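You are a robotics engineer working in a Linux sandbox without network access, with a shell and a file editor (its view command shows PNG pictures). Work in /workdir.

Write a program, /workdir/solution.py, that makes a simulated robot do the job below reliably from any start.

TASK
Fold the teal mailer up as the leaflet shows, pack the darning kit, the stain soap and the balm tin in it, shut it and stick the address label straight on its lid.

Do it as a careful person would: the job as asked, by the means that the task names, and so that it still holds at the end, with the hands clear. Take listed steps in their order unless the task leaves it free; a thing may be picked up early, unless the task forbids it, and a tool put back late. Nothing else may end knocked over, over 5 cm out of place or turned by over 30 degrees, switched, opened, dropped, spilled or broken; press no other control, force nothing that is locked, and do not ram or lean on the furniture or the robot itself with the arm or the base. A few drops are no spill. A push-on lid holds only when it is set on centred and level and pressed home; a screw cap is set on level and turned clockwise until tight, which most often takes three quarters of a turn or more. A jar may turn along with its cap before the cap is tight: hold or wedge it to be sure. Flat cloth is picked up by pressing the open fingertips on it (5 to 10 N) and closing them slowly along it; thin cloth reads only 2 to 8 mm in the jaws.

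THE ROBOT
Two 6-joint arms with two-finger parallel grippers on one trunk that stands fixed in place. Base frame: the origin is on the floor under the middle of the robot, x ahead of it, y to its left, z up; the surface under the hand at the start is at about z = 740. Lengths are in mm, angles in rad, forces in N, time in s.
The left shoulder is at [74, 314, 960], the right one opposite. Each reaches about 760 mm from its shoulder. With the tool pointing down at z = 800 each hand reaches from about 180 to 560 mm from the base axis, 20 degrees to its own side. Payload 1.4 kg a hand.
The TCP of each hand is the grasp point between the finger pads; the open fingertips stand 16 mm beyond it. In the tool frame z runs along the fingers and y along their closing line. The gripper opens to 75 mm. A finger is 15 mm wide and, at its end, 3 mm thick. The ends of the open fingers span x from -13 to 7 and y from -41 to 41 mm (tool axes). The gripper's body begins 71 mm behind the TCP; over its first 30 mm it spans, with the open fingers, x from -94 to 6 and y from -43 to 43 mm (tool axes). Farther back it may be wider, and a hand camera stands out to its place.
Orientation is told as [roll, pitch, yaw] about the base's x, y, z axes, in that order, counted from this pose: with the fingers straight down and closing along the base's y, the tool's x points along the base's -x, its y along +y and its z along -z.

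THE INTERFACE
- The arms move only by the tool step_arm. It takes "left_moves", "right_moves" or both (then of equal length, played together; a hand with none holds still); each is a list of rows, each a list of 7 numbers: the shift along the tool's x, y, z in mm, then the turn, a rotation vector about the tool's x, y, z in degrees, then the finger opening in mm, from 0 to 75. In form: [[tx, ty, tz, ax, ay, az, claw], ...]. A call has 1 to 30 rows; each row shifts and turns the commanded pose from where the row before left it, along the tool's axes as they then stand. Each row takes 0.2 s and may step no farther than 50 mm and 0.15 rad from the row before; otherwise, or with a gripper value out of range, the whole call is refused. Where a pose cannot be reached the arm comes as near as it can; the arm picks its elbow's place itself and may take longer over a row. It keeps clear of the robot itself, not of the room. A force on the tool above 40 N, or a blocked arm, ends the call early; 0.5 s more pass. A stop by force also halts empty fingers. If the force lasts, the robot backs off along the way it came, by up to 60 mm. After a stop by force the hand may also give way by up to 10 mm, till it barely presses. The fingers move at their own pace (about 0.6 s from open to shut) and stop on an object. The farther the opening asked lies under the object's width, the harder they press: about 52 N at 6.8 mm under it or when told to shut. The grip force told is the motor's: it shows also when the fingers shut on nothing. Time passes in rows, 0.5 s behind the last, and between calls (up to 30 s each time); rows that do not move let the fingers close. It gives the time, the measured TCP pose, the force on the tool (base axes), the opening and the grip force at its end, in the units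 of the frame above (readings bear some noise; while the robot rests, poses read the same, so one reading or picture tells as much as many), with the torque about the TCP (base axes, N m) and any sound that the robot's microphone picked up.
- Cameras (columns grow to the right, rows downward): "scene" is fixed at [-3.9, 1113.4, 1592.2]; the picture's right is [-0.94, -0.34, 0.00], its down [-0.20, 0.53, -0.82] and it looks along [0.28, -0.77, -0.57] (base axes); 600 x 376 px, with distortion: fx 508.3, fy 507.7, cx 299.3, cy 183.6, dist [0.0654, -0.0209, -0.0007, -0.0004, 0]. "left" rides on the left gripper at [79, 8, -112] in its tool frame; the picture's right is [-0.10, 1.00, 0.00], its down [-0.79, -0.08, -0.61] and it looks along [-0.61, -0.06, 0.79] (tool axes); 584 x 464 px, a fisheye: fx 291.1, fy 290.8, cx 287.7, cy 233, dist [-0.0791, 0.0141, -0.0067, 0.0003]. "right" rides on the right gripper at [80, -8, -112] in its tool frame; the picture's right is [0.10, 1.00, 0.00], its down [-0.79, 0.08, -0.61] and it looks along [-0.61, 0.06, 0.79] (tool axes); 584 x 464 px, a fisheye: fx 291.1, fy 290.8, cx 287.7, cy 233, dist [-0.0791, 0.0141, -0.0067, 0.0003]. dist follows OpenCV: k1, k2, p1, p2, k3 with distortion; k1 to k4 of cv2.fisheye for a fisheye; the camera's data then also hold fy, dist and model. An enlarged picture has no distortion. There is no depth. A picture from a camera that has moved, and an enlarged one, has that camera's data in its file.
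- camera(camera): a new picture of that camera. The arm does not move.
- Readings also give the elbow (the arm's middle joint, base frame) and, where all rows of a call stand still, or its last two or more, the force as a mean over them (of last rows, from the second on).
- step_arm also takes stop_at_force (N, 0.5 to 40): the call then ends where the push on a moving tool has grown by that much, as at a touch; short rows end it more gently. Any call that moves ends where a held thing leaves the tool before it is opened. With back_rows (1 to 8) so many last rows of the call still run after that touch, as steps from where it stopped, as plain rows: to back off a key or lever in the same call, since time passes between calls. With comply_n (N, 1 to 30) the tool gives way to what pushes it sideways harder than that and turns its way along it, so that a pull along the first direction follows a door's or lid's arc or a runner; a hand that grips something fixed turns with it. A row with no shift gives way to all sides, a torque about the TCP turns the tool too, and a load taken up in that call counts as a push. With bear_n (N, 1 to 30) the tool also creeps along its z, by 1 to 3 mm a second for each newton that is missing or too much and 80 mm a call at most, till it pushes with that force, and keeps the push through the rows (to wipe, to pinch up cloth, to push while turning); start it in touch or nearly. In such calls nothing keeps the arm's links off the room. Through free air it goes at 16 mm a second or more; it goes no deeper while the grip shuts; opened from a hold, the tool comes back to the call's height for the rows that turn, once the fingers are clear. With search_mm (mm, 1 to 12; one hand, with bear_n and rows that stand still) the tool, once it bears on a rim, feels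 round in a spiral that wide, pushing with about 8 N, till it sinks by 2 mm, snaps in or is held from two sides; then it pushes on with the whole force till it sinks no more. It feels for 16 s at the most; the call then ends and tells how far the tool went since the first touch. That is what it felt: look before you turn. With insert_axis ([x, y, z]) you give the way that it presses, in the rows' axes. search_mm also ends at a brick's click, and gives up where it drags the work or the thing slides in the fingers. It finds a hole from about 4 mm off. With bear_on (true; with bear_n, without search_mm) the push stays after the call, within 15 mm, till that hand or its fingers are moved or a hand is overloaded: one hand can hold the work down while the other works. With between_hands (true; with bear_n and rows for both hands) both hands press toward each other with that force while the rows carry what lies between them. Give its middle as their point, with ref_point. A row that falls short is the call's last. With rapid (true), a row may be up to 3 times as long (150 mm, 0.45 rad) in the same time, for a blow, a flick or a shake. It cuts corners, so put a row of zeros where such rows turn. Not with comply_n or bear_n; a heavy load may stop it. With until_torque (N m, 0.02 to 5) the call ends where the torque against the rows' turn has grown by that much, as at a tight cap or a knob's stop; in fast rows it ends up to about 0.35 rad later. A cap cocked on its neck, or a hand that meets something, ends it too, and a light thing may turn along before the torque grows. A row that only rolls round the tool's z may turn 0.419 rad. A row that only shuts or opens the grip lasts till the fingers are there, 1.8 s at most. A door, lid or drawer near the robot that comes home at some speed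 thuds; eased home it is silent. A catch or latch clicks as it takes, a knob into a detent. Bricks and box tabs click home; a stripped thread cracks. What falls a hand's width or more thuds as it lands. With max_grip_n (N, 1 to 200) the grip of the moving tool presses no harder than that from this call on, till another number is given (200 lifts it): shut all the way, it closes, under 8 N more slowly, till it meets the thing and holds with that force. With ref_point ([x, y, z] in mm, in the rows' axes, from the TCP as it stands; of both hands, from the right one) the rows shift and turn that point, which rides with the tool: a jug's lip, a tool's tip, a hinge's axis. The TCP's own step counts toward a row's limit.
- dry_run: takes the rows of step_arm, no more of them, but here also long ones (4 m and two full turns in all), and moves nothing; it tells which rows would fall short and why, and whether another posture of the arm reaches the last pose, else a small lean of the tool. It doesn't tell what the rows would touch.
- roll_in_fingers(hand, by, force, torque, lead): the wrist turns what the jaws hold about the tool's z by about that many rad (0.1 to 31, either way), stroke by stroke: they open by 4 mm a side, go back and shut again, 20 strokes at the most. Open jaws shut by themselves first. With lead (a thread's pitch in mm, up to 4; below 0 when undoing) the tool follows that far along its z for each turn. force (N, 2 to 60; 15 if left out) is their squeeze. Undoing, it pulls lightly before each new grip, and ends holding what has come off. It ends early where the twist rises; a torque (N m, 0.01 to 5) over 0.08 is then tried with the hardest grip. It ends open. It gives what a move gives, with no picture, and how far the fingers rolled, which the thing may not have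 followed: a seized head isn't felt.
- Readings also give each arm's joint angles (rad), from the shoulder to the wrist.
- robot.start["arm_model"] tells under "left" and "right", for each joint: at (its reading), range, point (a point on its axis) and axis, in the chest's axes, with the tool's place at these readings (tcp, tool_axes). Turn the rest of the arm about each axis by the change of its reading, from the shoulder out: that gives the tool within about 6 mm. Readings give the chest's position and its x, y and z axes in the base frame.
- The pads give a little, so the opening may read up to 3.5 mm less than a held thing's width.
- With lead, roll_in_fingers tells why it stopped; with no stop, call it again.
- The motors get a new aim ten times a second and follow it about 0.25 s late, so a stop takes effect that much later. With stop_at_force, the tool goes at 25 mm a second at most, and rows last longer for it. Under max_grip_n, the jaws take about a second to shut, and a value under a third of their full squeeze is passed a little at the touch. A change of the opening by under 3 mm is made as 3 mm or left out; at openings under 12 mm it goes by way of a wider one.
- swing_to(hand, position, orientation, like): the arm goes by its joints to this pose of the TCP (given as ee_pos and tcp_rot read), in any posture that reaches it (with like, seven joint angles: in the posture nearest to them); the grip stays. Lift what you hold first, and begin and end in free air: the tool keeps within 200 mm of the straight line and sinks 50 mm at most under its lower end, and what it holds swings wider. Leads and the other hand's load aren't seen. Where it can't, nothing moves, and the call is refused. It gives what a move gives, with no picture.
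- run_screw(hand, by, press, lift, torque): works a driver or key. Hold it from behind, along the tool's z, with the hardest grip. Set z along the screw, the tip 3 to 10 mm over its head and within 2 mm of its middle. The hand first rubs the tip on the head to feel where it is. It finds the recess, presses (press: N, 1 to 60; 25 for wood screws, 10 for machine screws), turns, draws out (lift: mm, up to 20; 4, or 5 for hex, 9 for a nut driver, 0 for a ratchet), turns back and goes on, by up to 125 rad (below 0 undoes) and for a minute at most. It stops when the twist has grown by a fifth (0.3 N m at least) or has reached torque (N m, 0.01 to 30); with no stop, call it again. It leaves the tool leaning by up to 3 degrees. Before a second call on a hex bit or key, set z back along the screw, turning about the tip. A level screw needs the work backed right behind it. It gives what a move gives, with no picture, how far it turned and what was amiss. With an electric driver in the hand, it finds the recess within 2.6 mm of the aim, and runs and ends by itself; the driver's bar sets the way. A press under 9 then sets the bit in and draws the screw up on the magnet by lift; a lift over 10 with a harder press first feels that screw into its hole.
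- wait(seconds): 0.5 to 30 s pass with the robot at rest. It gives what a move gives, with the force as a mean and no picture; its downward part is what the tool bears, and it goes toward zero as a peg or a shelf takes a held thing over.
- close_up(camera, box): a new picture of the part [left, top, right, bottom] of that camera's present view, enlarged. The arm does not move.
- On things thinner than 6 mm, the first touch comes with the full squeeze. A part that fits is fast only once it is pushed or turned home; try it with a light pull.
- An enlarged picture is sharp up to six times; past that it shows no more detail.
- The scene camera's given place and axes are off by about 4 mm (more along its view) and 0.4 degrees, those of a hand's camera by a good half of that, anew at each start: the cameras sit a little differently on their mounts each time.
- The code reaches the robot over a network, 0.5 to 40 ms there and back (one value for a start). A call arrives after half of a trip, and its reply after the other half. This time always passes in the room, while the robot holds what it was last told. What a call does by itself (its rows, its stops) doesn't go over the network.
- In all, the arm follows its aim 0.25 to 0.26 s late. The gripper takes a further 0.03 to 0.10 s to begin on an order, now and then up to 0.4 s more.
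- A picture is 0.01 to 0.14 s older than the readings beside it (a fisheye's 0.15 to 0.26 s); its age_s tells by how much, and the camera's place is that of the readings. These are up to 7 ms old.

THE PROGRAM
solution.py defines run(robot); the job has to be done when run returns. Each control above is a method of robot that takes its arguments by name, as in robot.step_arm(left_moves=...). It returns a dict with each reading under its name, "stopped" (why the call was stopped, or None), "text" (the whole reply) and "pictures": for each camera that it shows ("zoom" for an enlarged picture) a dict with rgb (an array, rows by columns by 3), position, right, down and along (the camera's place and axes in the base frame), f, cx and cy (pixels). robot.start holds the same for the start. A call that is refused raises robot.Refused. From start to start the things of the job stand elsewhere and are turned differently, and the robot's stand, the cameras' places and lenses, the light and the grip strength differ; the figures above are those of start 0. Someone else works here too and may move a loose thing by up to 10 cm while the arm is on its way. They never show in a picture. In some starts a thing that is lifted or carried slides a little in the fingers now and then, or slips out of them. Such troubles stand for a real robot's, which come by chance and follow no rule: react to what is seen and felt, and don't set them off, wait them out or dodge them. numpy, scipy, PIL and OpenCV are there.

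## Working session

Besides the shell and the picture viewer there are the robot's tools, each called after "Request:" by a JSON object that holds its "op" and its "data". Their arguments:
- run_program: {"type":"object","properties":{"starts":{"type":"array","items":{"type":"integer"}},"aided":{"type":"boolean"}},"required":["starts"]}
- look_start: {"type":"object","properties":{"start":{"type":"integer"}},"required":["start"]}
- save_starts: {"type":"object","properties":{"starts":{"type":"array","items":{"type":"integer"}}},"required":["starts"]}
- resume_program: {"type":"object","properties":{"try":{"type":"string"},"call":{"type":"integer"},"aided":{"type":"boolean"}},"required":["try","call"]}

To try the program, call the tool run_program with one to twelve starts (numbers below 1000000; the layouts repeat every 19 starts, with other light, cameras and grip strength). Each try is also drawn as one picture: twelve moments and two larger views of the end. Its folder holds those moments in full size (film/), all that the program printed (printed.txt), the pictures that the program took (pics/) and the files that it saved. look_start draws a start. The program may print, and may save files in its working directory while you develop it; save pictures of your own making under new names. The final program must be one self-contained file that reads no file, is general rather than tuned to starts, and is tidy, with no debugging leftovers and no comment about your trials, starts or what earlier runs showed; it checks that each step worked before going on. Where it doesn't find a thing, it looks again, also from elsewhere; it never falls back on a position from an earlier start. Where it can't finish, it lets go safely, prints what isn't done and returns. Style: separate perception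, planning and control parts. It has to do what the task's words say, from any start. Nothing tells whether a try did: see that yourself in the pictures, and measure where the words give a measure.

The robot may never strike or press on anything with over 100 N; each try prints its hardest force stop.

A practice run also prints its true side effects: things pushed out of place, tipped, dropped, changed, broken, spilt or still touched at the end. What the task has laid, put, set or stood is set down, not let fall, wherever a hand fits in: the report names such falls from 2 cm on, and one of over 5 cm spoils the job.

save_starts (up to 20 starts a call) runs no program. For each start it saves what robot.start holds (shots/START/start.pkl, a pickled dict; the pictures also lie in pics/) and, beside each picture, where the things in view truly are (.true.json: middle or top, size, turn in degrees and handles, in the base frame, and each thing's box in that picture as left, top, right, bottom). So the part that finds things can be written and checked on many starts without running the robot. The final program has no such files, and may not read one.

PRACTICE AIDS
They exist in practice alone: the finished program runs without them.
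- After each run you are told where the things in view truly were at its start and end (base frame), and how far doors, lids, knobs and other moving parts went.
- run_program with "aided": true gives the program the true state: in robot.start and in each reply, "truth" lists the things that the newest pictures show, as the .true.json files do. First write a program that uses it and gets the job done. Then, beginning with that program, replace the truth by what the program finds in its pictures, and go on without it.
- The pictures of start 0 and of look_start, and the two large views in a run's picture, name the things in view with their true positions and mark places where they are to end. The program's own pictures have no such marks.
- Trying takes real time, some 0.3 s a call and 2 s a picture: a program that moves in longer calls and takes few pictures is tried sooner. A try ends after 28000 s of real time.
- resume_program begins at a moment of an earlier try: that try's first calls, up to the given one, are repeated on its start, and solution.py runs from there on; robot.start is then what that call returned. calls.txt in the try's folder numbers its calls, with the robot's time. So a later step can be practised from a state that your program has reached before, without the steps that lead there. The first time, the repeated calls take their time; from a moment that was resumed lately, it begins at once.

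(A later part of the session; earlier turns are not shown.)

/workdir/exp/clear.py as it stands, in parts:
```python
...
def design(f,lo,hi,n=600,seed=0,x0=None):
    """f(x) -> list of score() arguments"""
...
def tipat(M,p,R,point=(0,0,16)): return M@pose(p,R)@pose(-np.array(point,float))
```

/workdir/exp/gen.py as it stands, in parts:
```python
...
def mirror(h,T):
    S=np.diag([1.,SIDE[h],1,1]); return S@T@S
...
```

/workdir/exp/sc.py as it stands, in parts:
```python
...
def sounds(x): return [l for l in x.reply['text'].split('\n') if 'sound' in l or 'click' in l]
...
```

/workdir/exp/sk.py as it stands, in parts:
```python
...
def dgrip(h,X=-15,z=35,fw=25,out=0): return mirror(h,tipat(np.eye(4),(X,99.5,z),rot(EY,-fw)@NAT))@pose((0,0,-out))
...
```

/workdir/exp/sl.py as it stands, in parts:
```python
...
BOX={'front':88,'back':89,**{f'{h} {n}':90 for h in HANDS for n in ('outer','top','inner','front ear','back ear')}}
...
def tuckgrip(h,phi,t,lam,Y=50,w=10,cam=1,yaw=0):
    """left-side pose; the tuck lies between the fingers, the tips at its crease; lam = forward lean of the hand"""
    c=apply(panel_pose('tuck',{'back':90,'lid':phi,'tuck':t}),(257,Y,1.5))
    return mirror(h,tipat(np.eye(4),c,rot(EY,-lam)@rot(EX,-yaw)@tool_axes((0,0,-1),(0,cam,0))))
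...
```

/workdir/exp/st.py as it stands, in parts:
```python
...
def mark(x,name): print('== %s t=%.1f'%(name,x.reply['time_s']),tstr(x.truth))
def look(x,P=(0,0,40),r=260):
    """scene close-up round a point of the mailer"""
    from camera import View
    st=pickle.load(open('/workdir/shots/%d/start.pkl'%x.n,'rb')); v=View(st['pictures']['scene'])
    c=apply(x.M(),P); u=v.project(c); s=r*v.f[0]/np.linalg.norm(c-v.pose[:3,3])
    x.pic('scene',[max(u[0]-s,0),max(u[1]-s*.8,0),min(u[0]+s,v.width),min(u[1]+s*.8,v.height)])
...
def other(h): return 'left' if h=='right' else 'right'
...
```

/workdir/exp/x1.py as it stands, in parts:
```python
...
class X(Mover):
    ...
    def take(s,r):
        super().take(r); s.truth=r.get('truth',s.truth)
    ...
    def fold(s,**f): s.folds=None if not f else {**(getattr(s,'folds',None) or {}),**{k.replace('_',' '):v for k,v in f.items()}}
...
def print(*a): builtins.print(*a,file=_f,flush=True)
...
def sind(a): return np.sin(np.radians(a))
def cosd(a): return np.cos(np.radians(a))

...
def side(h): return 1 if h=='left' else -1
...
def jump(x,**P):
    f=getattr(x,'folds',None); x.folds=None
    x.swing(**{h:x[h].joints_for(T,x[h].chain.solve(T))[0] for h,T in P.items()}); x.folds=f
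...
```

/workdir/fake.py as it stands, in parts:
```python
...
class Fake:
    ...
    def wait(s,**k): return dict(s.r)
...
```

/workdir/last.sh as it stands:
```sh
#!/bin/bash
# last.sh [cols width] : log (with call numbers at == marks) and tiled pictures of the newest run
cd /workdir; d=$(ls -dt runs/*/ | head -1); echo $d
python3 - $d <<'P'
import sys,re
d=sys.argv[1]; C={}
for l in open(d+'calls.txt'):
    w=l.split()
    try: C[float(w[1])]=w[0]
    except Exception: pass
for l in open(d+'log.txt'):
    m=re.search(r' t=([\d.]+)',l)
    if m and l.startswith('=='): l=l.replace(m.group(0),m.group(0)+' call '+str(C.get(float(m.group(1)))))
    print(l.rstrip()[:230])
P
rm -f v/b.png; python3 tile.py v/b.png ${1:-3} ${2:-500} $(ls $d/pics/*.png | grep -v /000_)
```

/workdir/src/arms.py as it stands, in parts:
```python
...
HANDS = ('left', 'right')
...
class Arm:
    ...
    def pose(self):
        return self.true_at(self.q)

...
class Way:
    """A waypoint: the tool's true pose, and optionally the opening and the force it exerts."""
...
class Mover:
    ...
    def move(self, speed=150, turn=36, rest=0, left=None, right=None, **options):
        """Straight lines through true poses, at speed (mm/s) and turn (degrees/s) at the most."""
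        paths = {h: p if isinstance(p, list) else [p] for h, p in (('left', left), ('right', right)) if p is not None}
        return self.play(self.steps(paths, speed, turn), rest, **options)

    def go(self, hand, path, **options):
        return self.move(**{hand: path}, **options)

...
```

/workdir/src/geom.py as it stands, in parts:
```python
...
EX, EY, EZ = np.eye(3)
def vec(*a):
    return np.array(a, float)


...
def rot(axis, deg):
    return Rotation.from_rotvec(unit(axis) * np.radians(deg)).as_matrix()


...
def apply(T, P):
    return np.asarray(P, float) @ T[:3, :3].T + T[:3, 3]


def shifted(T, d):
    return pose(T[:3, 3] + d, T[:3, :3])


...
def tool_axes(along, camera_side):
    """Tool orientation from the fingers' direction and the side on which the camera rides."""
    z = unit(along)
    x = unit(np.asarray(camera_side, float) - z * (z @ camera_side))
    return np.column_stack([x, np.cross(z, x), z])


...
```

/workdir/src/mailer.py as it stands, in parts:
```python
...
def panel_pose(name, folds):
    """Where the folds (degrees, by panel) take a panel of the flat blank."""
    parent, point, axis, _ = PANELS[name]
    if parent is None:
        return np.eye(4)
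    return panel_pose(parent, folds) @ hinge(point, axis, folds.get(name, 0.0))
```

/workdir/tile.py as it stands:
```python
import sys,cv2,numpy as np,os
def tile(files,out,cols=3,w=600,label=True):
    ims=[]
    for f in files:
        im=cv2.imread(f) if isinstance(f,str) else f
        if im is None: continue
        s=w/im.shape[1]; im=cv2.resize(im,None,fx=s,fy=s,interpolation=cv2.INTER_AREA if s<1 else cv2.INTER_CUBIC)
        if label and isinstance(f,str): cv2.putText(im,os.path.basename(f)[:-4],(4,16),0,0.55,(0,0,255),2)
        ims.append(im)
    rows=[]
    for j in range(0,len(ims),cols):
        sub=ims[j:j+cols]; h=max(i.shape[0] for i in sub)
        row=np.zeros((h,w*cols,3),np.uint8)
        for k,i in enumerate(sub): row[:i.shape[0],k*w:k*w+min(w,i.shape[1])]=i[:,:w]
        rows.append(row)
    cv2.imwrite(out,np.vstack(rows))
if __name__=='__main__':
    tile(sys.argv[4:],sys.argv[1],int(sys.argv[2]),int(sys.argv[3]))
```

View /workdir/v/b.png

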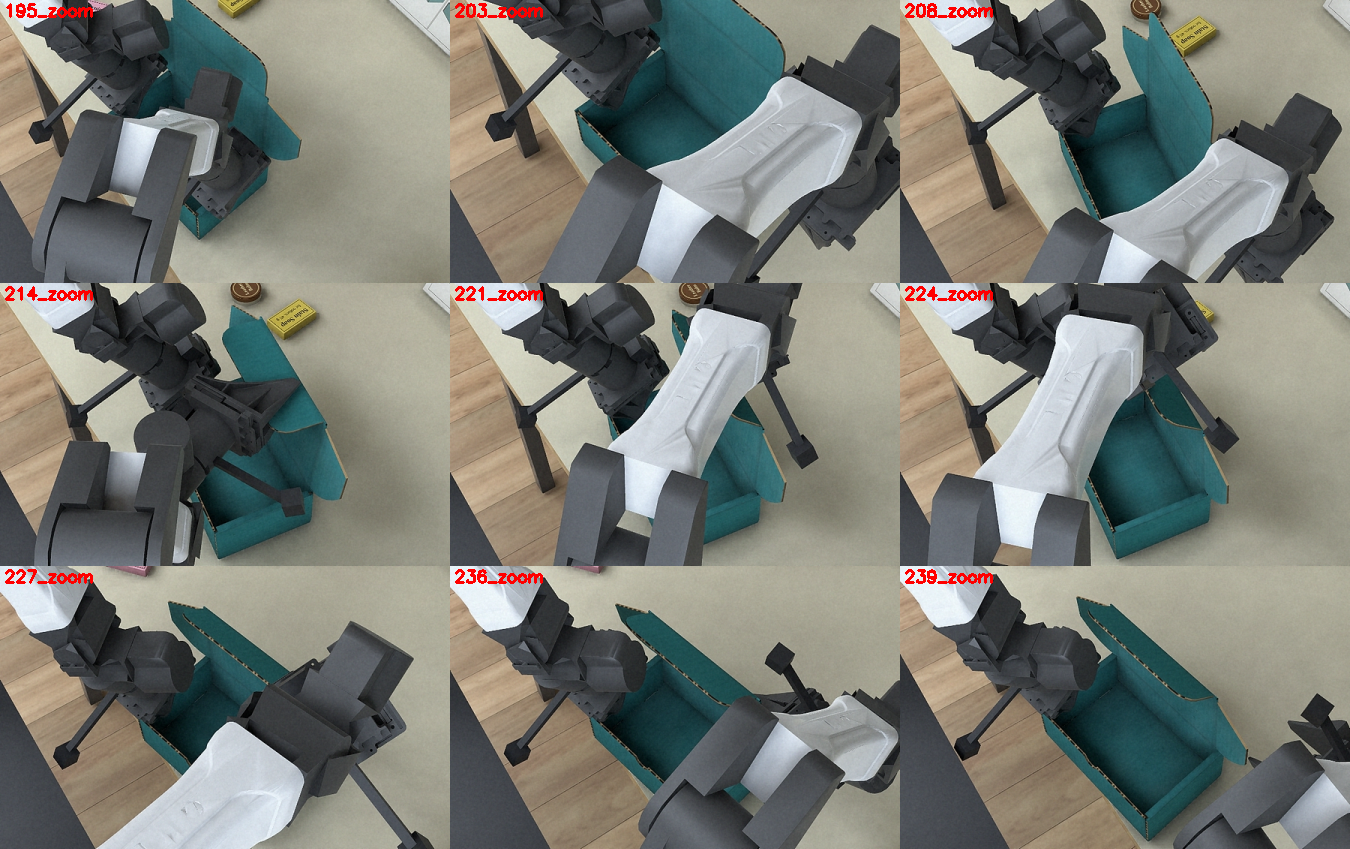

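```bash
cd /workdir
cat >> exp/sl.py <<'E'
def wingtwist(h,w,lead=0,pitch=15,r=55,d=10,phi=0):
    T=panel_pose('left wing',{'back':90,'lid':phi,'left wing':w})
    R=T[:3,:3]@rot(EX,lead)@tool_axes((-sind(pitch),-cosd(pitch),0),(-1,0,0))
    return mirror(h,tipat(np.eye(4),apply(T,(132.5+r,92+d,1.5)),R))
def corner(h,phi,w,op,pitch=35,yaw=0,lag=0,r=85,rho=42,off=3):
    """one finger on the wing's outer face, the other behind the lid; camera away from the hinge"""
    L=panel_pose('lid',{'back':90,'lid':phi}); p=apply(panel_pose('left wing',{'back':90,'lid':phi,'left wing':w}),(132.5+r,92+rho,1.5-off))
    R=rot(EY,lag)@L[:3,:3]@rot(EX,yaw)@tool_axes((-sind(pitch),-cosd(pitch),0),(1,0,0))
    return mirror(h,tipat(np.eye(4),p,R,(0,np.sign(R[:,1]@L[:3,2])*op/2,16)))
E
cat > t.py <<'E'
import sys,os; os.makedirs('/tmp/fake',exist_ok=True); os.chdir('/tmp/fake'); sys.path.insert(0,'/workdir/exp')
from sl import *
import builtins; print=builtins.print
from clear import design
TT=('right wing','left wing','lid')
def f(v):
    M=pose((v[0],0,740))
    return [(M,{**BOX,'tuck':47,'right wing':w,'left wing':w},{h:(M@wingtwist(h,w,l,v[1],v[2])@pose((0,0,-o)),10) for h in HANDS},TT) for w,l,o in ((0,0,70),(50,6,0),(95,6,0),(55,0,70))]
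design(f,[360,0,45],[480,45,75],300)
def f(v):
    M=pose((v[0],0,740))
    return [(M,{**BOX,'tuck':47,'lid':p,'right wing':w,'left wing':w},{h:(M@corner(h,p,w,op,np.interp(p,[0,55],v[1:3]),v[3],np.interp(p,[0,55],v[4:6]),v[6],42,off),op) for h in HANDS},TT) for p,w,op,off in ((5,50,60,30),(5,90,60,3),(5,130,40,3),(55,130,40,3),(66,130,40,3))]
design(f,[340,0,0,-15,-15,-15,75],[460,55,55,15,5,15,100],600)
E
time python3 t.py
```

```text
[447.47, 12.32, 66.85] [(6, 'left j4'), (25, 'right/right wing'), (6, 'arms wrist-wrist'), (20, 'left j3')]
[366.53, 40.0, 51.1, -15.0, 3.84, 12.77, 88.72] [(18, 'left j4'), (29, 'right/tuck'), (18, 'left/tuck'), (18, 'left/tuck'), (18, 'right/right top')]
real	0m10.505s
user	0m10.326s
sys	0m0.101s
```

```bash
cd /workdir; cat > t.py <<'E'
import sys,os; os.makedirs('/tmp/fake',exist_ok=True); os.chdir('/tmp/fake'); sys.path.insert(0,'/workdir/exp')
from sl import *
import builtins; print=builtins.print
from clear import design
TT=('right wing','left wing','lid')
for x0 in (400,430):
  def f(v):
    M=pose((x0,0,740))
    return [(M,{**BOX,'tuck':47,'right wing':w,'left wing':w},{h:(M@wingtwist(h,w,l,v[0],v[1])@pose((0,0,-o)),10) for h in HANDS},TT) for w,l,o in ((0,0,70),(50,6,0),(88,6,0),(50,0,70))]
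  design(f,[0,45],[45,75],150)
  def f(v):
    M=pose((x0,0,740))
    return [(M,{**BOX,'tuck':47,'lid':p,'right wing':w,'left wing':w},{h:(M@corner(h,p,w,op,np.interp(p,[0,55],v[1:3]),np.interp(p,[0,55],v[[0,3]]),np.interp(p,[0,55],v[4:6]),v[6],42,off),op) for h in HANDS},TT) for p,w,op,off in ((5,45,60,30),(5,90,60,3),(5,130,40,3),(55,130,40,3),(66,130,40,3))]
  design(f,[-25,0,0,-15,-15,-15,75],[15,55,55,15,10,15,100],500)
print(corner('left',0,90,60,40,-15)[:3,:3]*10)
E
time python3 t.py
```

```text
[16.83, 75.0] [(14, 'left j6'), (28, 'left j3'), (14, 'left/tuck'), (16, 'left j3')]
[-2.94, 22.01, 47.43, -15.0, 6.65, 12.66, 93.33] [(22, 'left j4'), (23, 'left j5'), (20, 'left/tuck'), (19, 'left/tuck'), (19, 'left/tuck')]
[16.57, 75.0] [(14, 'left j6'), (29, 'right/tuck'), (14, 'left/tuck'), (22, 'left j3')]
[-3.18, 16.81, 47.76, -12.96, -0.18, 11.98, 94.73] [(19, 'left j4'), (19, 'left j5'), (18, 'right/tuck'), (19, 'left/tuck'), (18, 'left/tuck')]
[[-1.66 -9.66 -1.98]
 [-6.21  2.59 -7.4 ]
 [ 7.66  0.   -6.43]]
real	0m12.300s
user	0m12.345s
sys	0m0.040s
```

```bash
cd /workdir; cat >> exp/sl.py <<'E'
FB={k.replace(' ','_'):v for k,v in BOX.items()}
def both(x,f,**k): return x.move(**{h:f(h) for h in HANDS},**k)
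def l_wings(x,hold=4):
    M=x.M(); x.fold(tuck=47,**FB)
    def g(h,w,l=0,op=10,out=0): return Way(M@wingtwist(h,w,l,17,72)@pose((0,0,-out)),op)
    to(x,**{h:g(h,0,out=90).T for h in HANDS}); both(x,lambda h:[g(h,0,0,45,90),g(h,0,0,45)],rest=1); x.fold()
    for P in ([(0,0),(20,6)],[(55,6)],[(90,7)]):
        both(x,lambda h:[g(h,*p) for p in P],rest=2); x.say('twist','left',M)
    look(x,(0,0,120),220); x.take(x.robot.wait(seconds=hold))
    both(x,lambda h:[g(h,50),g(h,48,0,30),g(h,48,0,30,80)],rest=2); look(x,(0,0,120),220); mark(x,'wings')
def cway(M,h,phi,w,op,f=0,down=0,off=3,out=0,rho=42):
    s=np.clip(phi/55,0,1); T=M@corner(h,phi,w,op,20+25*s,-3-7*s,3+6*s,93,rho,off)@pose((0,0,-out))
    n=mirror(h,panel_pose('left wing',{'back':90,'lid':phi,'left wing':w}))[:3,2]
    return Way(T,op,M[:3,:3]@vec(0,n[1]*f,-down))
def l_corners(x):
    M=x.M(); x.fold(tuck=47,left_wing=48,right_wing=48)
    to(x,**{h:cway(M,h,3,45,60,off=30,out=50).T for h in HANDS}); both(x,lambda h:[cway(M,h,3,45,60,off=30,out=50),cway(M,h,3,48,60,off=8)],rest=1); x.fold()
    for P in ([(3,65,62,2),(3,90,62,5)],[(3,110,58,7),(3,130,42,7)],[(15,130,38,7,3),(30,130,38,7,3)],[(50,130,38,7,2)]):
        both(x,lambda h:[cway(M,h,*p) for p in P],rest=2,speed=70,turn=20); x.say('corner','left',M); x.say('      ','right',M)
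    look(x,(0,0,80),220); mark(x,'lid down')
def tway(M,phi,t,f=0,d=36,off=3,Y=-25):
    T=panel_pose('tuck',{'back':90,'lid':phi,'tuck':t})
    R=rot(EY,-np.interp(phi+t,[100,160],[10,30]))@rot(EX,25)@tool_axes((0,0,-1),(0,-1,0))
    return Way(tipat(M,apply(T,(255+d,Y,1.5-off)),R),0,M[:3,:3]@T[:3,2]*f)
def lway(M,phi,f=0,off=2,r=105,Y=-25):
    T=panel_pose('lid',{'back':90,'lid':phi})
    return Way(tipat(M,apply(T,(132.5+r,Y,1.5-off)),rot(EY,-10)@rot(EX,25)@tool_axes((0,0,-1),(0,-1,0))),0,(0,0,-f))
def l_shut(x):
    M=x.M(); h='right'
    x.go(h,[cway(M,h,50,100,60,2),cway(M,h,50,90,60,0,out=70)],rest=2); x.say('R off','left',M)
    to(x,right=shifted(tway(M,50,47).T,(0,-30,60))); x.go(h,[tway(M,50,47,off=30),tway(M,50,47,off=6)],rest=1)
    for P in ([(50,60,2),(50,80,4)],[(50,112,7)]):
        x.go(h,[tway(M,*p) for p in P],rest=2,speed=70); x.say('tuck',h,M)
    look(x,(0,0,80),220)
    x.move(left=cway(M,'left',68,125,40,7,2),right=tway(M,68,112,7),rest=2,turn=15); x.say('lower',h,M); look(x,(0,0,80),220)
    x.go(h,[tway(M,68,100,2),tway(M,68,90,0,20,15),tway(M,68,90,0,-20,15),lway(M,68,0,20),lway(M,68,3)],rest=1); x.say('on lid',h,M)
    x.go('left',[cway(M,'left',68,100,60,2),cway(M,'left',64,90,60,0,out=70)],rest=1); x.say('L off',h,M)
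    for p in ((80,5),(90,8),(90,16)):
        x.go(h,lway(M,*p),rest=2,speed=50); x.say('press',h,M); print(sounds(x))
    x.go(h,[lway(M,90),lway(M,90,0,60)],rest=3); look(x,(0,0,60),200); x.take(x.robot.wait(seconds=10)); mark(x,'shut')
E
cat > solution.py <<'E'
import sys; sys.path.insert(0,'/workdir/exp')
from sl import *
def run(robot):
    x=X(robot); h='right'; D=dgrip('left',-22,35,33)
    if FAKE:
        x.goal=G=pose((428,88,740),rot(EZ,-10)); jump(x,left=G@D,right=G@tuckgrip(h,0,50,52,30,30,1,30)@pose((0,0,-85)))
    x.go(h,shifted(x[h].aim,(-30,-220,0)))
    x.goal=G=pose((422,0,740),rot(EZ,0)); x.go('left',[Way(push=(0,0,-2)),G@D],speed=60,turn=20,rest=2)
    x.go('left',[Way(push=(0,0,0)),Way(opening=40),G@dgrip('left',-30,100,33),shifted(G@dgrip('left',-30,110,33),(0,150,0))]); look(x,(0,0,120),220); mark(x,'placed')
    l_wings(x); l_corners(x); l_shut(x)
E
python3 fake.py
```

```text
FAIL Trouble('the left hand cannot reach [486. 203. 913.] [-0.1  0.9  1.1  1.5  0.3 -1.9]') [('solution.py', 10), ('sl.py', 78), ('sl.py', 74)]
```

```bash
cd /workdir; sed -i 's/wingtwist(h,w,l,17,72)/wingtwist(h,w,l,np.interp(w,[0,70],[30,17]),72)/; s/g(h,0,out=90).T/g(h,0,out=80).T/; s/g(h,0,0,45,90)/g(h,0,0,45,80)/' exp/sl.py; python3 fake.py
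```

```text
FAIL Trouble('the left hand cannot reach [506. 202. 926.] [-0.2  1.2  0.8  1.7  0.4  1.1]') [('solution.py', 10), ('sl.py', 89), ('sl.py', 74)]
```

```bash
cd /workdir; sed -i 's/corner(h,phi,w,op,20+25\*s,-3-7\*s,3+6\*s/corner(h,phi,w,op,26+19*s,-8-2*s,3+6*s/' exp/sl.py; python3 fake.py
```

```text
FAIL Trouble('the left hand cannot reach [511. 197. 932.] [-0.1  1.3  0.4  1.9  0.5  1. ]') [('solution.py', 10), ('sl.py', 89), ('sl.py', 74)]
```

```bash
cd /workdir; sed -i 's/pose((422,0,740)/pose((398,0,740)/' solution.py; sed -i 's/corner(h,phi,w,op,26+19\*s/corner(h,phi,w,op,22+23*s/; s/cway(M,h,3,45,60,off=30,out=50)/cway(M,h,3,45,50,off=15,out=45)/g' exp/sl.py; python3 fake.py
```

```text
FAIL Trouble('the left hand cannot reach [471. 184. 926.] [-0.1  1.1  1.   1.6  0.5  1. ]') [('solution.py', 10), ('sl.py', 89), ('sl.py', 74)]
```

```bash
cd /workdir; sed -i 's/22+23\*s,-8-2\*s/24+21*s,0-10*s/' exp/sl.py; python3 fake.py
```

```text
ok 35 calls 65 s
```

Request:
{"op": "resume_program", "data": {"try": "070_start9", "call": 168, "aided": true}}

```text
start 9: the program crashed; ended at 413 s after 20 calls; force stops 0; side effects: care parcel on the floor; picture: runs/071_start9/film.png
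truly, at the start (base frame, mm): teal mailer middle [436.0, 37.0, 741.0], turned -104.0 degrees; darning kit middle [434.0, 381.0, 748.0], turned -53.0 degrees; teal mailer inside top [440.0, 36.0, 743.0], turned -104.0 degrees; stain soap middle [655.0, 276.0, 748.0], turned -172.0 degrees; balm tin middle [629.0, 367.0, 748.0], turned 85.0 degrees; address label middle [432.0, -355.0, 815.0], turned -90.0 degrees; teal mailer left front ear middle [373.0, 185.0, 741.0], turned to -0.0 degrees (shut 90.0, open 0.0); label feeder middle [470.0, -354.0, 777.0], turned -90.0 degrees; teal mailer left wall top middle [478.0, 207.0, 741.0], turned to 0.0 degrees (shut 90.0, open 0.0); teal mailer left inner wall middle [486.0, 243.0, 741.0], turned to 0.0 degrees (shut 90.0, open 0.0); teal mailer left outer wall middle [469.0, 171.0, 741.0], turned to 0.0 degrees (shut 90.0, open 0.0); teal mailer front wall middle [341.0, 60.0, 741.0], turned to 0.0 degrees (shut 90.0, open 0.0); teal mailer right inner wall middle [385.0, -168.0, 741.0], turned to 0.0 degrees (shut 90.0, open 0.0); teal mailer left back ear middle [560.0, 139.0, 741.0], turned to 0.0 degrees (shut 90.0, open 0.0); teal mailer right wall top middle [394.0, -133.0, 741.0], turned to 0.0 degrees (shut 90.0, open 0.0); teal mailer right front ear middle [311.0, -65.0, 741.0], turned to -0.0 degrees (shut 90.0, open 0.0)
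truly, at the end (base frame, mm): teal mailer middle [134.0, 61.0, 354.0], turned -82.0 degrees; darning kit middle [434.0, 381.0, 748.0], turned -53.0 degrees; stain soap middle [655.0, 276.0, 748.0], turned -172.0 degrees; balm tin middle [629.0, 367.0, 748.0], turned 85.0 degrees; address label middle [432.0, -355.0, 815.0], turned -90.0 degrees; label feeder middle [470.0, -354.0, 777.0], turned -90.0 degrees; teal mailer tuck flap middle [297.0, 32.0, 501.0], turned to 37.4 degrees (shut 90.0, open 0.0); teal mailer left lid wing middle [231.0, 150.0, 471.0], turned to 49.1 degrees (shut 90.0, open 0.0)
truly, parts that move: teal mailer left front ear turns from 90 (shut) to 0 (open) degrees: -0 at the start, -0 to 89.8 on the way, 89.6 at the end; teal mailer left wall top turns from 90 (shut) to 0 (open) degrees: 0 at the start, 0 to 94.3 on the way, 92.5 at the end; teal mailer left inner wall turns from 90 (shut) to 0 (open) degrees: 0 at the start, 0 to 86.9 on the way, 86.9 at the end; teal mailer left outer wall turns from 90 (shut) to 0 (open) degrees: 0 at the start, 0 to 90.2 on the way, 89.6 at the end; teal mailer front wall turns from 90 (shut) to 0 (open) degrees: 0 at the start, 0 to 89.4 on the way, 89.4 at the end; teal mailer right inner wall turns from 90 (shut) to 0 (open) degrees: 0 at the start, 0 to 98.9 on the way, 91.3 at the end; teal mailer left back ear turns from 90 (shut) to 0 (open) degrees: 0 at the start, 0 to 89.6 on the way, 89.6 at the end; teal mailer right wall top turns from 90 (shut) to 0 (open) degrees: 0 at the start, 0 to 89 on the way, 88.1 at the end
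Traceback (most recent call last):
  File "solution.py", line 10, in run
    l_wings(x); l_corners(x); l_shut(x)
                              ~~~~~~^^^
  File "/workdir/exp/sl.py", line 102, in l_shut
    x.go(h,[cway(M,h,50,100,60,2),cway(M,h,50,90,60,0,out=70)],rest=2); x.say('R off','left',M)
    ~~~~^^^^^^^^^^^^^^^^^^^^^^^^^^^^^^^^^^^^^^^^^^^^^^^^^^^^^^^^^^^^^^
  File "/workdir/src/arms.py", line 181, in go
    return self.move(**{hand: path}, **options)
           ~~~~~~~~~^^^^^^^^^^^^^^^^^^^^^^^^^^^
  File "/workdir/src/arms.py", line 178, in move
    return self.play(self.steps(paths, speed, turn), rest, **options)
                     ~~~~~~~~~~^^^^^^^^^^^^^^^^^^^^
  File "/workdir/src/arms.py", line 123, in steps
    raise Trouble(f'the {h} hand cannot reach {np.round(way.T[:3, 3])} {np.round(q[h], 2)}')
arms.Trouble: the right hand cannot reach [184. -42. 866.] [ 0.8 -0.1  3.1 -0.7  1.2  1.9]
```

```bash
cd /workdir; ./last.sh 4 400 | sed -E 's/ (lbe|lfe|rbe|rfe|li|lo|lt|ri|ro|rt|F)=[-0-9.]+//g' | cut -c1-200
```

```text
runs/071_start9/
== placed t=376.8 call 172 [400.0, 2.0, 741.0] 0 t0 T=46.6 lw=12 rw=-1.4
twist tip [ 64.1 101.9 140.4] err [ 3.5  0.5 -1.6] F [ 2.7  0.4 -0.3] w9.5 | [401.0, 3.0, 742.0] -3 t0 L=1.9 T=46.5 lw=18.6 rw=13.2
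twist tip [ 57.8  99.  140.7] err [ 2.1  1.2 -1.2] F [1.2 0.5 0.2] w9.7 | [402.0, 4.0, 741.0] -3 t0 L=3.5 T=46.5 lw=53.3 rw=48.1
twist tip [ 55.7  94.6 143.5] err [1.7 2.5 1.4] F [-0.9  2.5  1.2] w9.6 | [400.0, 7.0, 742.0] -4 t0 L=0.9 T=40 lw=91.1 rw=83.4
== wings t=397.2 call 181 [399.0, 6.0, 741.0] -4 t0 lw=51.5 rw=46.8
corner tip [ 44.5  84.8 159.7] err [-3.3 -9.8 -1. ] F [ 2.7  1.6 -0.7] w60.4 | [344.0, 20.0, 741.0] 1 t0 B=90.3 L=1.6 T=40 lw=51.5 rw=46.8
       tip [ 41.9 -85.4 165. ] err [-5.9  9.2  4.3] F [ 2.1 -0.5 -0.5] w62.9 | [344.0, 20.0, 741.0] 1 t0 B=90.3 L=1.6 T=40 lw=51.5 rw=46.8
corner tip [ 42.1  55.6 162.3] err [ -3.5 -11.4   1.1] F [ 1.7  0.9 -0.6] w42.4 | [342.0, 26.0, 741.0] 1 t0 B=90.4 L=1.6 T=40 lw=51.5 rw=46.8
       tip [ 38.8 -55.5 166. ] err [-6.9 11.4  4.7] F [ 1.8 -0.7 -0.4] w41.8 | [342.0, 26.0, 741.0] 1 t0 B=90.4 L=1.6 T=40 lw=51.5 rw=46.8
corner tip [ -0.2  58.8 130.6] err [ -5.   -6.7 -10.3] F [ 2.1  0.6 -0.4] w39.4 | [323.0, 28.0, 745.0] 1 t9 B=90.9 L=2.3 T=40 lw=51.4 rw=46.7
       tip [ -3.3 -59.8 134.4] err [-8.1  5.8 -6.5] F [ 2.8 -0.2 -1. ] w38.8 | [323.0, 28.0, 745.0] 1 t9 B=90.9 L=2.3 T=40 lw=51.4 rw=46.7
corner tip [-24.3  54.1 113.7] err [-8.4 -9.8 -2.5] F [ 2.1  0.4 -1.1] w39.4 | [138.0, 61.0, 376.0] 8 t35 L=-1.3 T=37.4 lw=49.1
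       tip [-25.3 -54.3 118.4] err [-9.6  9.5  2.1] F [ 1.1 -0.1  0.1] w38.8 | [138.0, 61.0, 376.0] 8 t35 L=-1.3 T=37.4 lw=49.1
== lid down t=412.6 call 188 [134.0, 61.0, 354.0] 8 t38 T=37.4 lw=49.1
```

View /workdir/v/b.png

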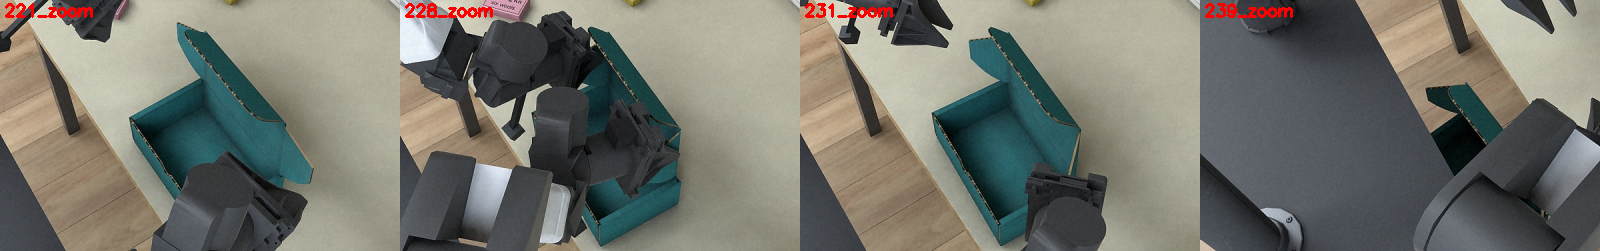

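```bash
cd /workdir; sed -i 's/x.fold(tuck=47,left_wing=48,right_wing=48)/x.fold(tuck=47,left_wing=48,right_wing=48,**FB)/' exp/sl.py; python3 fake.py; sed -n '/^18[0-8] /p' runs/071_start9/calls.txt
```

```text
ok 35 calls 65 s
180 397.2 s step_arm
181 397.2 s close_up
182 402.5 s step_arm
183 404.6 s step_arm
184 406.4 s step_arm
185 408.1 s step_arm
186 410.5 s step_arm
187 412.6 s step_arm
188 412.6 s close_up
```

```bash
cd /workdir; cat >> exp/sl.py <<'E'
def l_corners(x):
    M=x.M(); x.fold(tuck=47,left_wing=48,right_wing=48,**FB)
    to(x,**{h:cway(M,h,3,45,50,off=15,out=45).T for h in HANDS}); x.say('swung','left',M)
    both(x,lambda h:[cway(M,h,3,45,50,off=15,out=45),cway(M,h,3,48,50,off=12)],rest=2); x.fold(); x.say('near','left',M); x.say('    ','right',M); look(x,(0,0,80),220)
    for P in ([(3,50,50,0,0,4)],[(3,58,52,1,0,3,40)],[(3,70,56,2,0,3,38)],[(3,90,58,4,0,3,38)]):
        both(x,lambda h:[cway(M,h,*p) for p in P],rest=2,speed=40,turn=20); x.say('corner','left',M); x.say('      ','right',M)
    look(x,(0,0,80),220)
E
cat > solution.py <<'E'
import sys; sys.path.insert(0,'/workdir/exp')
from sl import *
def run(robot):
    x=X(robot)
    if FAKE:
        x.goal=G=pose((398,6,740),rot(EZ,-4)); jump(x,**{h:G@wingtwist(h,48,0,22,72)@pose((0,0,-80)) for h in HANDS})
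    x.pic("scene",[200,150,400,330]); l_corners(x)
E
python3 fake.py
```

```text
ok 10 calls 15 s
```

Request:
{"op": "resume_program", "data": {"try": "071_start9", "call": 180, "aided": true}}

```text
start 9: the program ran to its end; ended at 411 s after 9 calls; force stops 0; side effects: none; picture: runs/072_start9/film.png
truly, at the start (base frame, mm): teal mailer middle [436.0, 37.0, 741.0], turned -104.0 degrees; darning kit middle [434.0, 381.0, 748.0], turned -53.0 degrees; teal mailer inside top [440.0, 36.0, 743.0], turned -104.0 degrees; stain soap middle [655.0, 276.0, 748.0], turned -172.0 degrees; balm tin middle [629.0, 367.0, 748.0], turned 85.0 degrees; address label middle [432.0, -355.0, 815.0], turned -90.0 degrees; teal mailer left front ear middle [373.0, 185.0, 741.0], turned to -0.0 degrees (shut 90.0, open 0.0); label feeder middle [470.0, -354.0, 777.0], turned -90.0 degrees; teal mailer left wall top middle [478.0, 207.0, 741.0], turned to 0.0 degrees (shut 90.0, open 0.0); teal mailer left inner wall middle [486.0, 243.0, 741.0], turned to 0.0 degrees (shut 90.0, open 0.0); teal mailer left outer wall middle [469.0, 171.0, 741.0], turned to 0.0 degrees (shut 90.0, open 0.0); teal mailer front wall middle [341.0, 60.0, 741.0], turned to 0.0 degrees (shut 90.0, open 0.0); teal mailer right inner wall middle [385.0, -168.0, 741.0], turned to 0.0 degrees (shut 90.0, open 0.0); teal mailer left back ear middle [560.0, 139.0, 741.0], turned to 0.0 degrees (shut 90.0, open 0.0); teal mailer right wall top middle [394.0, -133.0, 741.0], turned to 0.0 degrees (shut 90.0, open 0.0); teal mailer right front ear middle [311.0, -65.0, 741.0], turned to -0.0 degrees (shut 90.0, open 0.0)
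truly, at the end (base frame, mm): teal mailer middle [393.0, 8.0, 741.0], turned -96.0 degrees; darning kit middle [434.0, 381.0, 748.0], turned -53.0 degrees; teal mailer inside top [397.0, 8.0, 743.0], turned -96.0 degrees; stain soap middle [655.0, 276.0, 748.0], turned -172.0 degrees; balm tin middle [629.0, 367.0, 748.0], turned 85.0 degrees; address label middle [432.0, -355.0, 815.0], turned -90.0 degrees; teal mailer left lid wing middle [447.0, 111.0, 872.0], turned to 51.2 degrees (shut 90.0, open 0.0); teal mailer right lid wing middle [427.0, -105.0, 873.0], turned to 46.8 degrees (shut 90.0, open 0.0); teal mailer left wall top middle [403.0, 108.0, 809.0], turned to 92.5 degrees (shut 90.0, open 0.0); teal mailer right wall top middle [384.0, -92.0, 810.0], turned to 88.1 degrees (shut 90.0, open 0.0); teal mailer tuck flap middle [436.0, 4.0, 957.0], turned to 40.0 degrees (shut 90.0, open 0.0); teal mailer lid middle [456.0, 2.0, 872.0], turned to 0.8 degrees (shut 90.0, open 0.0); teal mailer left back ear middle [438.0, 104.0, 774.0], turned to 89.6 degrees (shut 90.0, open 0.0); teal mailer left outer wall middle [403.0, 111.0, 776.0], turned to 89.6 degrees (shut 90.0, open 0.0); teal mailer left inner wall middle [403.0, 104.0, 776.0], turned to 86.9 degrees (shut 90.0, open 0.0); teal mailer right outer wall middle [383.0, -95.0, 776.0], turned to 89.6 degrees (shut 90.0, open 0.0)
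truly, parts that move: teal mailer left front ear turns from 90 (shut) to 0 (open) degrees: -0 at the start, -0 to 89.8 on the way, 89.6 at the end; teal mailer left wall top turns from 90 (shut) to 0 (open) degrees: 0 at the start, 0 to 93.7 on the way, 92.5 at the end; teal mailer left inner wall turns from 90 (shut) to 0 (open) degrees: 0 at the start, 0 to 86.9 on the way, 86.9 at the end; teal mailer left outer wall turns from 90 (shut) to 0 (open) degrees: 0 at the start, 0 to 90.2 on the way, 89.6 at the end; teal mailer front wall turns from 90 (shut) to 0 (open) degrees: 0 at the start, 0 to 89.4 on the way, 89.4 at the end; teal mailer right inner wall turns from 90 (shut) to 0 (open) degrees: 0 at the start, 0 to 91.3 on the way, 91.3 at the end; teal mailer left back ear turns from 90 (shut) to 0 (open) degrees: 0 at the start, 0 to 89.8 on the way, 89.6 at the end; teal mailer right wall top turns from 90 (shut) to 0 (open) degrees: 0 at the start, 0 to 88.1 on the way, 88.1 at the end
```

```bash
cd /workdir; ./last.sh 3 500 | sed -E 's/ (lbe|lfe|rbe|rfe|li|lo|lt|ri|ro|rt|F)=[-0-9.]+//g' | cut -c1-200
```

```text
runs/072_start9/
swung tip [ 66.  171.8 181.2] err [ 0.4 -1.1  0.4] F [-4.3 -1.3  0.5] w30.4 | [400.0, 6.0, 741.0] -4 t0 T=40 lw=50.9 rw=46.8
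near tip [ 63.1 129.3 158.1] err [ 2.2  0.5 -3.4] F [ 3.4  1.4 -0.8] w50.4 | [400.0, 6.0, 741.0] -4 t0 L=0.6 lw=50.9 rw=46.8
     tip [  61.3 -127.7  161.4] err [ 0.2  1.1 -0. ] F [ 2.6 -0.8 -0.7] w49.9 | [400.0, 6.0, 741.0] -4 t0 L=0.6 lw=50.9 rw=46.8
corner tip [ 56.1 122.4 158.3] err [ 1.6  0.6 -2.9] F [ 3.1  1.9 -0.6] w50.4 | [396.0, 8.0, 741.0] -5 t0 L=0.8 T=40 lw=51.1 rw=47
       tip [  54.7 -122.2  161.1] err [ 0.  -0.3 -0. ] F [ 2.5 -1.3 -0.7] w49.9 | [396.0, 8.0, 741.0] -5 t0 L=0.8 T=40 lw=51.1 rw=47
corner tip [ 52.  149.7 178.6] err [ 0.4 -3.1  0.6] F [-2.5 -1.5  0.6] w50.4 | [393.0, 8.0, 741.0] -6 t0 L=0.8 T=40 lw=51.2 rw=46.8
       tip [  48.1 -148.7  176.4] err [-3.3  4.1 -1.4] F [-1.2  0.9 -0.7] w52.9 | [393.0, 8.0, 741.0] -6 t0 L=0.8 T=40 lw=51.2 rw=46.8
corner tip [ 48.6 139.  174.8] err [-0.4 -4.3 -2.1] F [ 3.3  2.7 -0.6] w54.4 | [393.0, 8.0, 741.0] -6 t0 L=0.8 T=40 lw=51.2 rw=46.8
       tip [  46.  -139.2  176.6] err [-3.1  4.  -0.3] F [ 2.1 -1.5 -0.6] w55.9 | [393.0, 8.0, 741.0] -6 t0 L=0.8 T=40 lw=51.2 rw=46.8
corner tip [ 44.3 121.  175.4] err [-2.  -8.  -1.4] F [ 2.7  1.4 -1.1] w57.4 | [393.0, 8.0, 741.0] -6 t0 L=0.8 T=40 lw=51.2 rw=46.8
       tip [  41.9 -121.3  177.5] err [-4.4  7.8  0.8] F [ 1.  -1.1 -0.7] w58.9 | [393.0, 8.0, 741.0] -6 t0 L=0.8 T=40 lw=51.2 rw=46.8
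```

View /workdir/v/b.png

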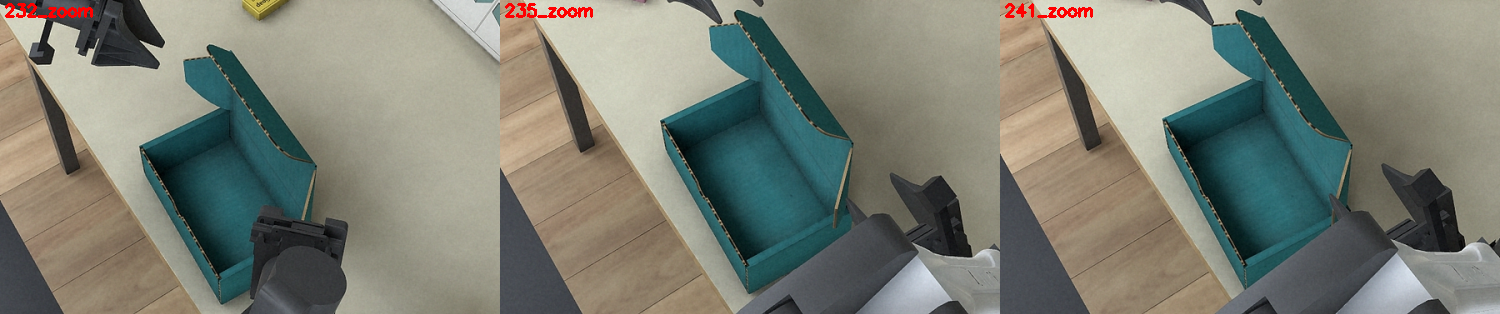

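```bash
cd /workdir
cat >> exp/sl.py <<'E'
def m_twist(x,h,M,hold=4):
    def g(w,l=0,op=10,out=0): return Way(M@wingtwist(h,w,l,np.interp(w,[0,70],[30,17]),66)@pose((0,0,-out)),op)
    to(x,**{h:g(0,out=80).T}); x.go(h,[g(0,0,45,80),g(0,0,45)],rest=1); f=x.folds; x.fold()
    x.go(h,[g(0,0),g(20,6),g(55,6),g(90,7)],rest=2); x.say('twist',h,M)
    x.take(x.robot.wait(seconds=hold))
    x.go(h,[g(50),g(48,0,30),g(48,0,30,80)],rest=2); x.folds={**f,h+' wing':48}; look(x,(0,0,120),220); mark(x,'twisted')
def m_corner(x,h,M,end):
    o=other(h); A=x[o].aim; base=x[o].push
    to(x,**{h:cway(M,h,3,45,50,off=15,out=45).T}); x.go(h,[cway(M,h,3,45,50,off=15,out=45),cway(M,h,3,48,50,off=10)],rest=1); x.fold()
    for P in ([(3,65,58,2,0),(3,90,60,5,2)],[(3,110,56,7,3),(3,130,42,7,3)]):
        W=[cway(M,h,*p,rho=40) for p in P]
        x.move(**{h:W,o:[Way(push=base-w.push*(1,1,0)) for w in W]},rest=2,speed=60); x.say('corner',h,M); x.say('holder',o,M)
    if end>130:
        x.move(**{h:[cway(M,h,3,155,22,4,3,rho=36),cway(M,h,3,178,0,0,3,rho=34)],o:[Way(),Way(push=base)]},rest=3,speed=60); x.say('sandwich',h,M)
    look(x,(0,0,120),220); mark(x,'cornered')
def sand(M,h,phi,down=3,op=0,out=0): return cway(M,h,phi,178,op,0,down,rho=34,out=out)
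def mway(f,h,M,*a,**k):
    w=f(np.eye(4),*a,**k); S=np.diag([1.,-side(h),1,1]); return Way(M@S@w.T@S,w.opening,M[:3,:3]@(S[:3,:3]@np.array(w.push,float)))
def m_shut(x,M):
    h,o='left','right'
    def Y(f): return M[:3,:3]@vec(0,f,0)
    def hold(phi,f=0): w=sand(M,o,phi,5); w.push=w.push+Y(f); return w
    for P in ((15,30),(50,)):
        x.move(left=[cway(M,h,p,125,42,7,2,rho=40) for p in P],right=[hold(p,4) for p in P],rest=2,turn=20); x.say('lower',h,M); x.say('     ',o,M)
    look(x,(0,0,80),220); mark(x,'lid down')
    x.move(left=[cway(M,h,50,100,60,2),cway(M,h,50,90,60,0,out=70)],right=[hold(50,1),hold(50)],rest=2); x.say('L off',o,M)
    def t(*a,**k): return mway(tway,h,M,*a,**k)
    def l(*a,**k): return mway(lway,h,M,*a,**k)
    to(x,left=shifted(t(50,47).T,(0,30,60))); x.go(h,[t(50,47,off=30),t(50,47,off=6)],rest=1)
    for P in ([(50,60,2),(50,80,4)],[(50,112,7)]):
        W=[t(*p) for p in P]; x.move(left=W,right=[Way(push=hold(50).push-w.push*(1,1,0)*.7) for w in W],rest=2,speed=70); x.say('tuck',h,M)
    look(x,(0,0,80),220)
    x.move(left=t(68,112,7),right=Way(hold(68).T),rest=2,turn=15); x.say('lower',h,M); look(x,(0,0,80),220); mark(x,'tuck in')
    x.move(left=t(68,100,2),right=hold(68)); x.go(h,[t(68,90,0,20,15),t(68,90,0,-20,15),l(68,0,20),l(68,3)],rest=1); x.say('on lid',h,M)
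    x.go(o,[sand(M,o,68,0,20),sand(M,o,64,0,24,90)],rest=1); x.say('R off',h,M)
    for p in ((80,5),(90,8),(90,16)):
        x.go(h,l(*p),rest=2,speed=50); x.say('press',h,M); print(sounds(x))
    x.go(h,[l(90),l(90,0,60)],rest=3); look(x,(0,0,60),200); x.take(x.robot.wait(seconds=10)); mark(x,'shut')
E
cat > solution.py <<'E'
import sys; sys.path.insert(0,'/workdir/exp')
from sl import *
def run(robot):
    x=X(robot); h='right'; D=dgrip('left',-22,35,33)
    if FAKE:
        x.goal=G=pose((428,88,740),rot(EZ,-10)); jump(x,left=G@D,right=G@tuckgrip(h,0,50,52,30,30,1,30)@pose((0,0,-85)))
    x.go(h,shifted(x[h].aim,(-30,-220,0)))
    x.goal=G=pose((402,0,740),rot(EZ,0)); x.go('left',[Way(push=(0,0,-2)),G@D,Way(push=(0,0,-18))],speed=60,turn=20,rest=2); look(x,(0,0,120),220); mark(x,'placed')
    x.fold(tuck=47,**FB); m_twist(x,h,x.M()); m_corner(x,h,x.M(),178); M=x.M()
    x.go('left',[Way(push=(0,0,0)),Way(opening=40),M@dgrip('left',-30,100,33),shifted(M@dgrip('left',-30,110,33),(0,150,0))]); look(x,(0,0,120),220); mark(x,'R holds')
    x.fold(tuck=47,right_wing=175,**FB); m_twist(x,'left',x.M()); m_corner(x,'left',x.M(),130); m_shut(x,x.M())
E
python3 fake.py | sed -E "s/'left finger\/left [a-z ]*': [-0-9.]*,? ?//g"
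```

```text
[('m_twist', 122)] {'right finger/lid': -0.0, 'right finger/right wing': -0.0}
[('m_twist', 122)] {'right finger/lid': -0.0, 'right finger/right wing': -0.0}
[('m_corner', 128)] {'right finger/lid': -0.0, 'right finger/right wing': -0.0}
[('m_corner', 128)] {'right finger/lid': -0.0, 'right finger/right wing': -0.0}
ok 46 calls 89 s
```

Request:
{"op": "resume_program", "data": {"try": "070_start9", "call": 168, "aided": true}}

```text
start 9: the program ran to its end; ended at 477 s after 49 calls; force stops 0; side effects: none; picture: runs/073_start9/film.png
truly, at the start (base frame, mm): teal mailer middle [436.0, 37.0, 741.0], turned -104.0 degrees; darning kit middle [434.0, 381.0, 748.0], turned -53.0 degrees; teal mailer inside top [440.0, 36.0, 743.0], turned -104.0 degrees; stain soap middle [655.0, 276.0, 748.0], turned -172.0 degrees; balm tin middle [629.0, 367.0, 748.0], turned 85.0 degrees; address label middle [432.0, -355.0, 815.0], turned -90.0 degrees; teal mailer left front ear middle [373.0, 185.0, 741.0], turned to -0.0 degrees (shut 90.0, open 0.0); label feeder middle [470.0, -354.0, 777.0], turned -90.0 degrees; teal mailer left wall top middle [478.0, 207.0, 741.0], turned to 0.0 degrees (shut 90.0, open 0.0); teal mailer left inner wall middle [486.0, 243.0, 741.0], turned to 0.0 degrees (shut 90.0, open 0.0); teal mailer left outer wall middle [469.0, 171.0, 741.0], turned to 0.0 degrees (shut 90.0, open 0.0); teal mailer front wall middle [341.0, 60.0, 741.0], turned to 0.0 degrees (shut 90.0, open 0.0); teal mailer right inner wall middle [385.0, -168.0, 741.0], turned to 0.0 degrees (shut 90.0, open 0.0); teal mailer left back ear middle [560.0, 139.0, 741.0], turned to 0.0 degrees (shut 90.0, open 0.0); teal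 mailer right wall top middle [394.0, -133.0, 741.0], turned to 0.0 degrees (shut 90.0, open 0.0); teal mailer right front ear middle [311.0, -65.0, 741.0], turned to -0.0 degrees (shut 90.0, open 0.0)
truly, at the end (base frame, mm): teal mailer middle [407.0, -41.0, 741.0], turned -146.0 degrees; darning kit middle [434.0, 381.0, 748.0], turned -53.0 degrees; stain soap middle [655.0, 276.0, 748.0], turned -172.0 degrees; balm tin middle [629.0, 367.0, 748.0], turned 85.0 degrees; address label middle [432.0, -355.0, 815.0], turned -90.0 degrees; teal mailer right lid wing middle [342.0, -98.0, 852.0], turned to 103.5 degrees (shut 90.0, open 0.0); teal mailer tuck flap middle [392.0, -18.0, 907.0], turned to 79.8 degrees (shut 90.0, open 0.0); teal mailer front wall middle [371.0, 12.0, 775.0], turned to 89.5 degrees (shut 90.0, open 0.0); teal mailer right wall top middle [325.0, -98.0, 810.0], turned to 88.0 degrees (shut 90.0, open 0.0); teal mailer lid middle [425.0, -67.0, 864.0], turned to 28.9 degrees (shut 90.0, open 0.0); teal mailer left lid wing middle [490.0, 4.0, 852.0], turned to 85.0 degrees (shut 90.0, open 0.0); teal mailer right inner wall middle [328.0, -96.0, 776.0], turned to 91.4 degrees (shut 90.0, open 0.0); teal mailer right outer wall middle [322.0, -100.0, 776.0], turned to 89.6 degrees (shut 90.0, open 0.0); teal mailer left front ear middle [470.0, 45.0, 774.0], turned to 89.6 degrees (shut 90.0, open 0.0); teal mailer left wall top middle [490.0, 15.0, 809.0], turned to 92.9 degrees (shut 90.0, open 0.0); teal mailer left inner wall middle [487.0, 13.0, 776.0], turned to 86.5 degrees (shut 90.0, open 0.0)
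truly, parts that move: teal mailer left front ear turns from 90 (shut) to 0 (open) degrees: -0 at the start, -0 to 90 on the way, 89.6 at the end; teal mailer left wall top turns from 90 (shut) to 0 (open) degrees: 0 at the start, 0 to 94.1 on the way, 92.9 at the end; teal mailer left inner wall turns from 90 (shut) to 0 (open) degrees: 0 at the start, 0 to 86.8 on the way, 86.5 at the end; teal mailer left outer wall turns from 90 (shut) to 0 (open) degrees: 0 at the start, 0 to 90.3 on the way, 89.6 at the end; teal mailer front wall turns from 90 (shut) to 0 (open) degrees: 0 at the start, 0 to 89.5 on the way, 89.5 at the end; teal mailer right inner wall turns from 90 (shut) to 0 (open) degrees: 0 at the start, 0 to 91.4 on the way, 91.4 at the end; teal mailer left back ear turns from 90 (shut) to 0 (open) degrees: 0 at the start, 0 to 89.9 on the way, 89.6 at the end; teal mailer right wall top turns from 90 (shut) to 0 (open) degrees: 0 at the start, 0 to 88.1 on the way, 88 at the end
```

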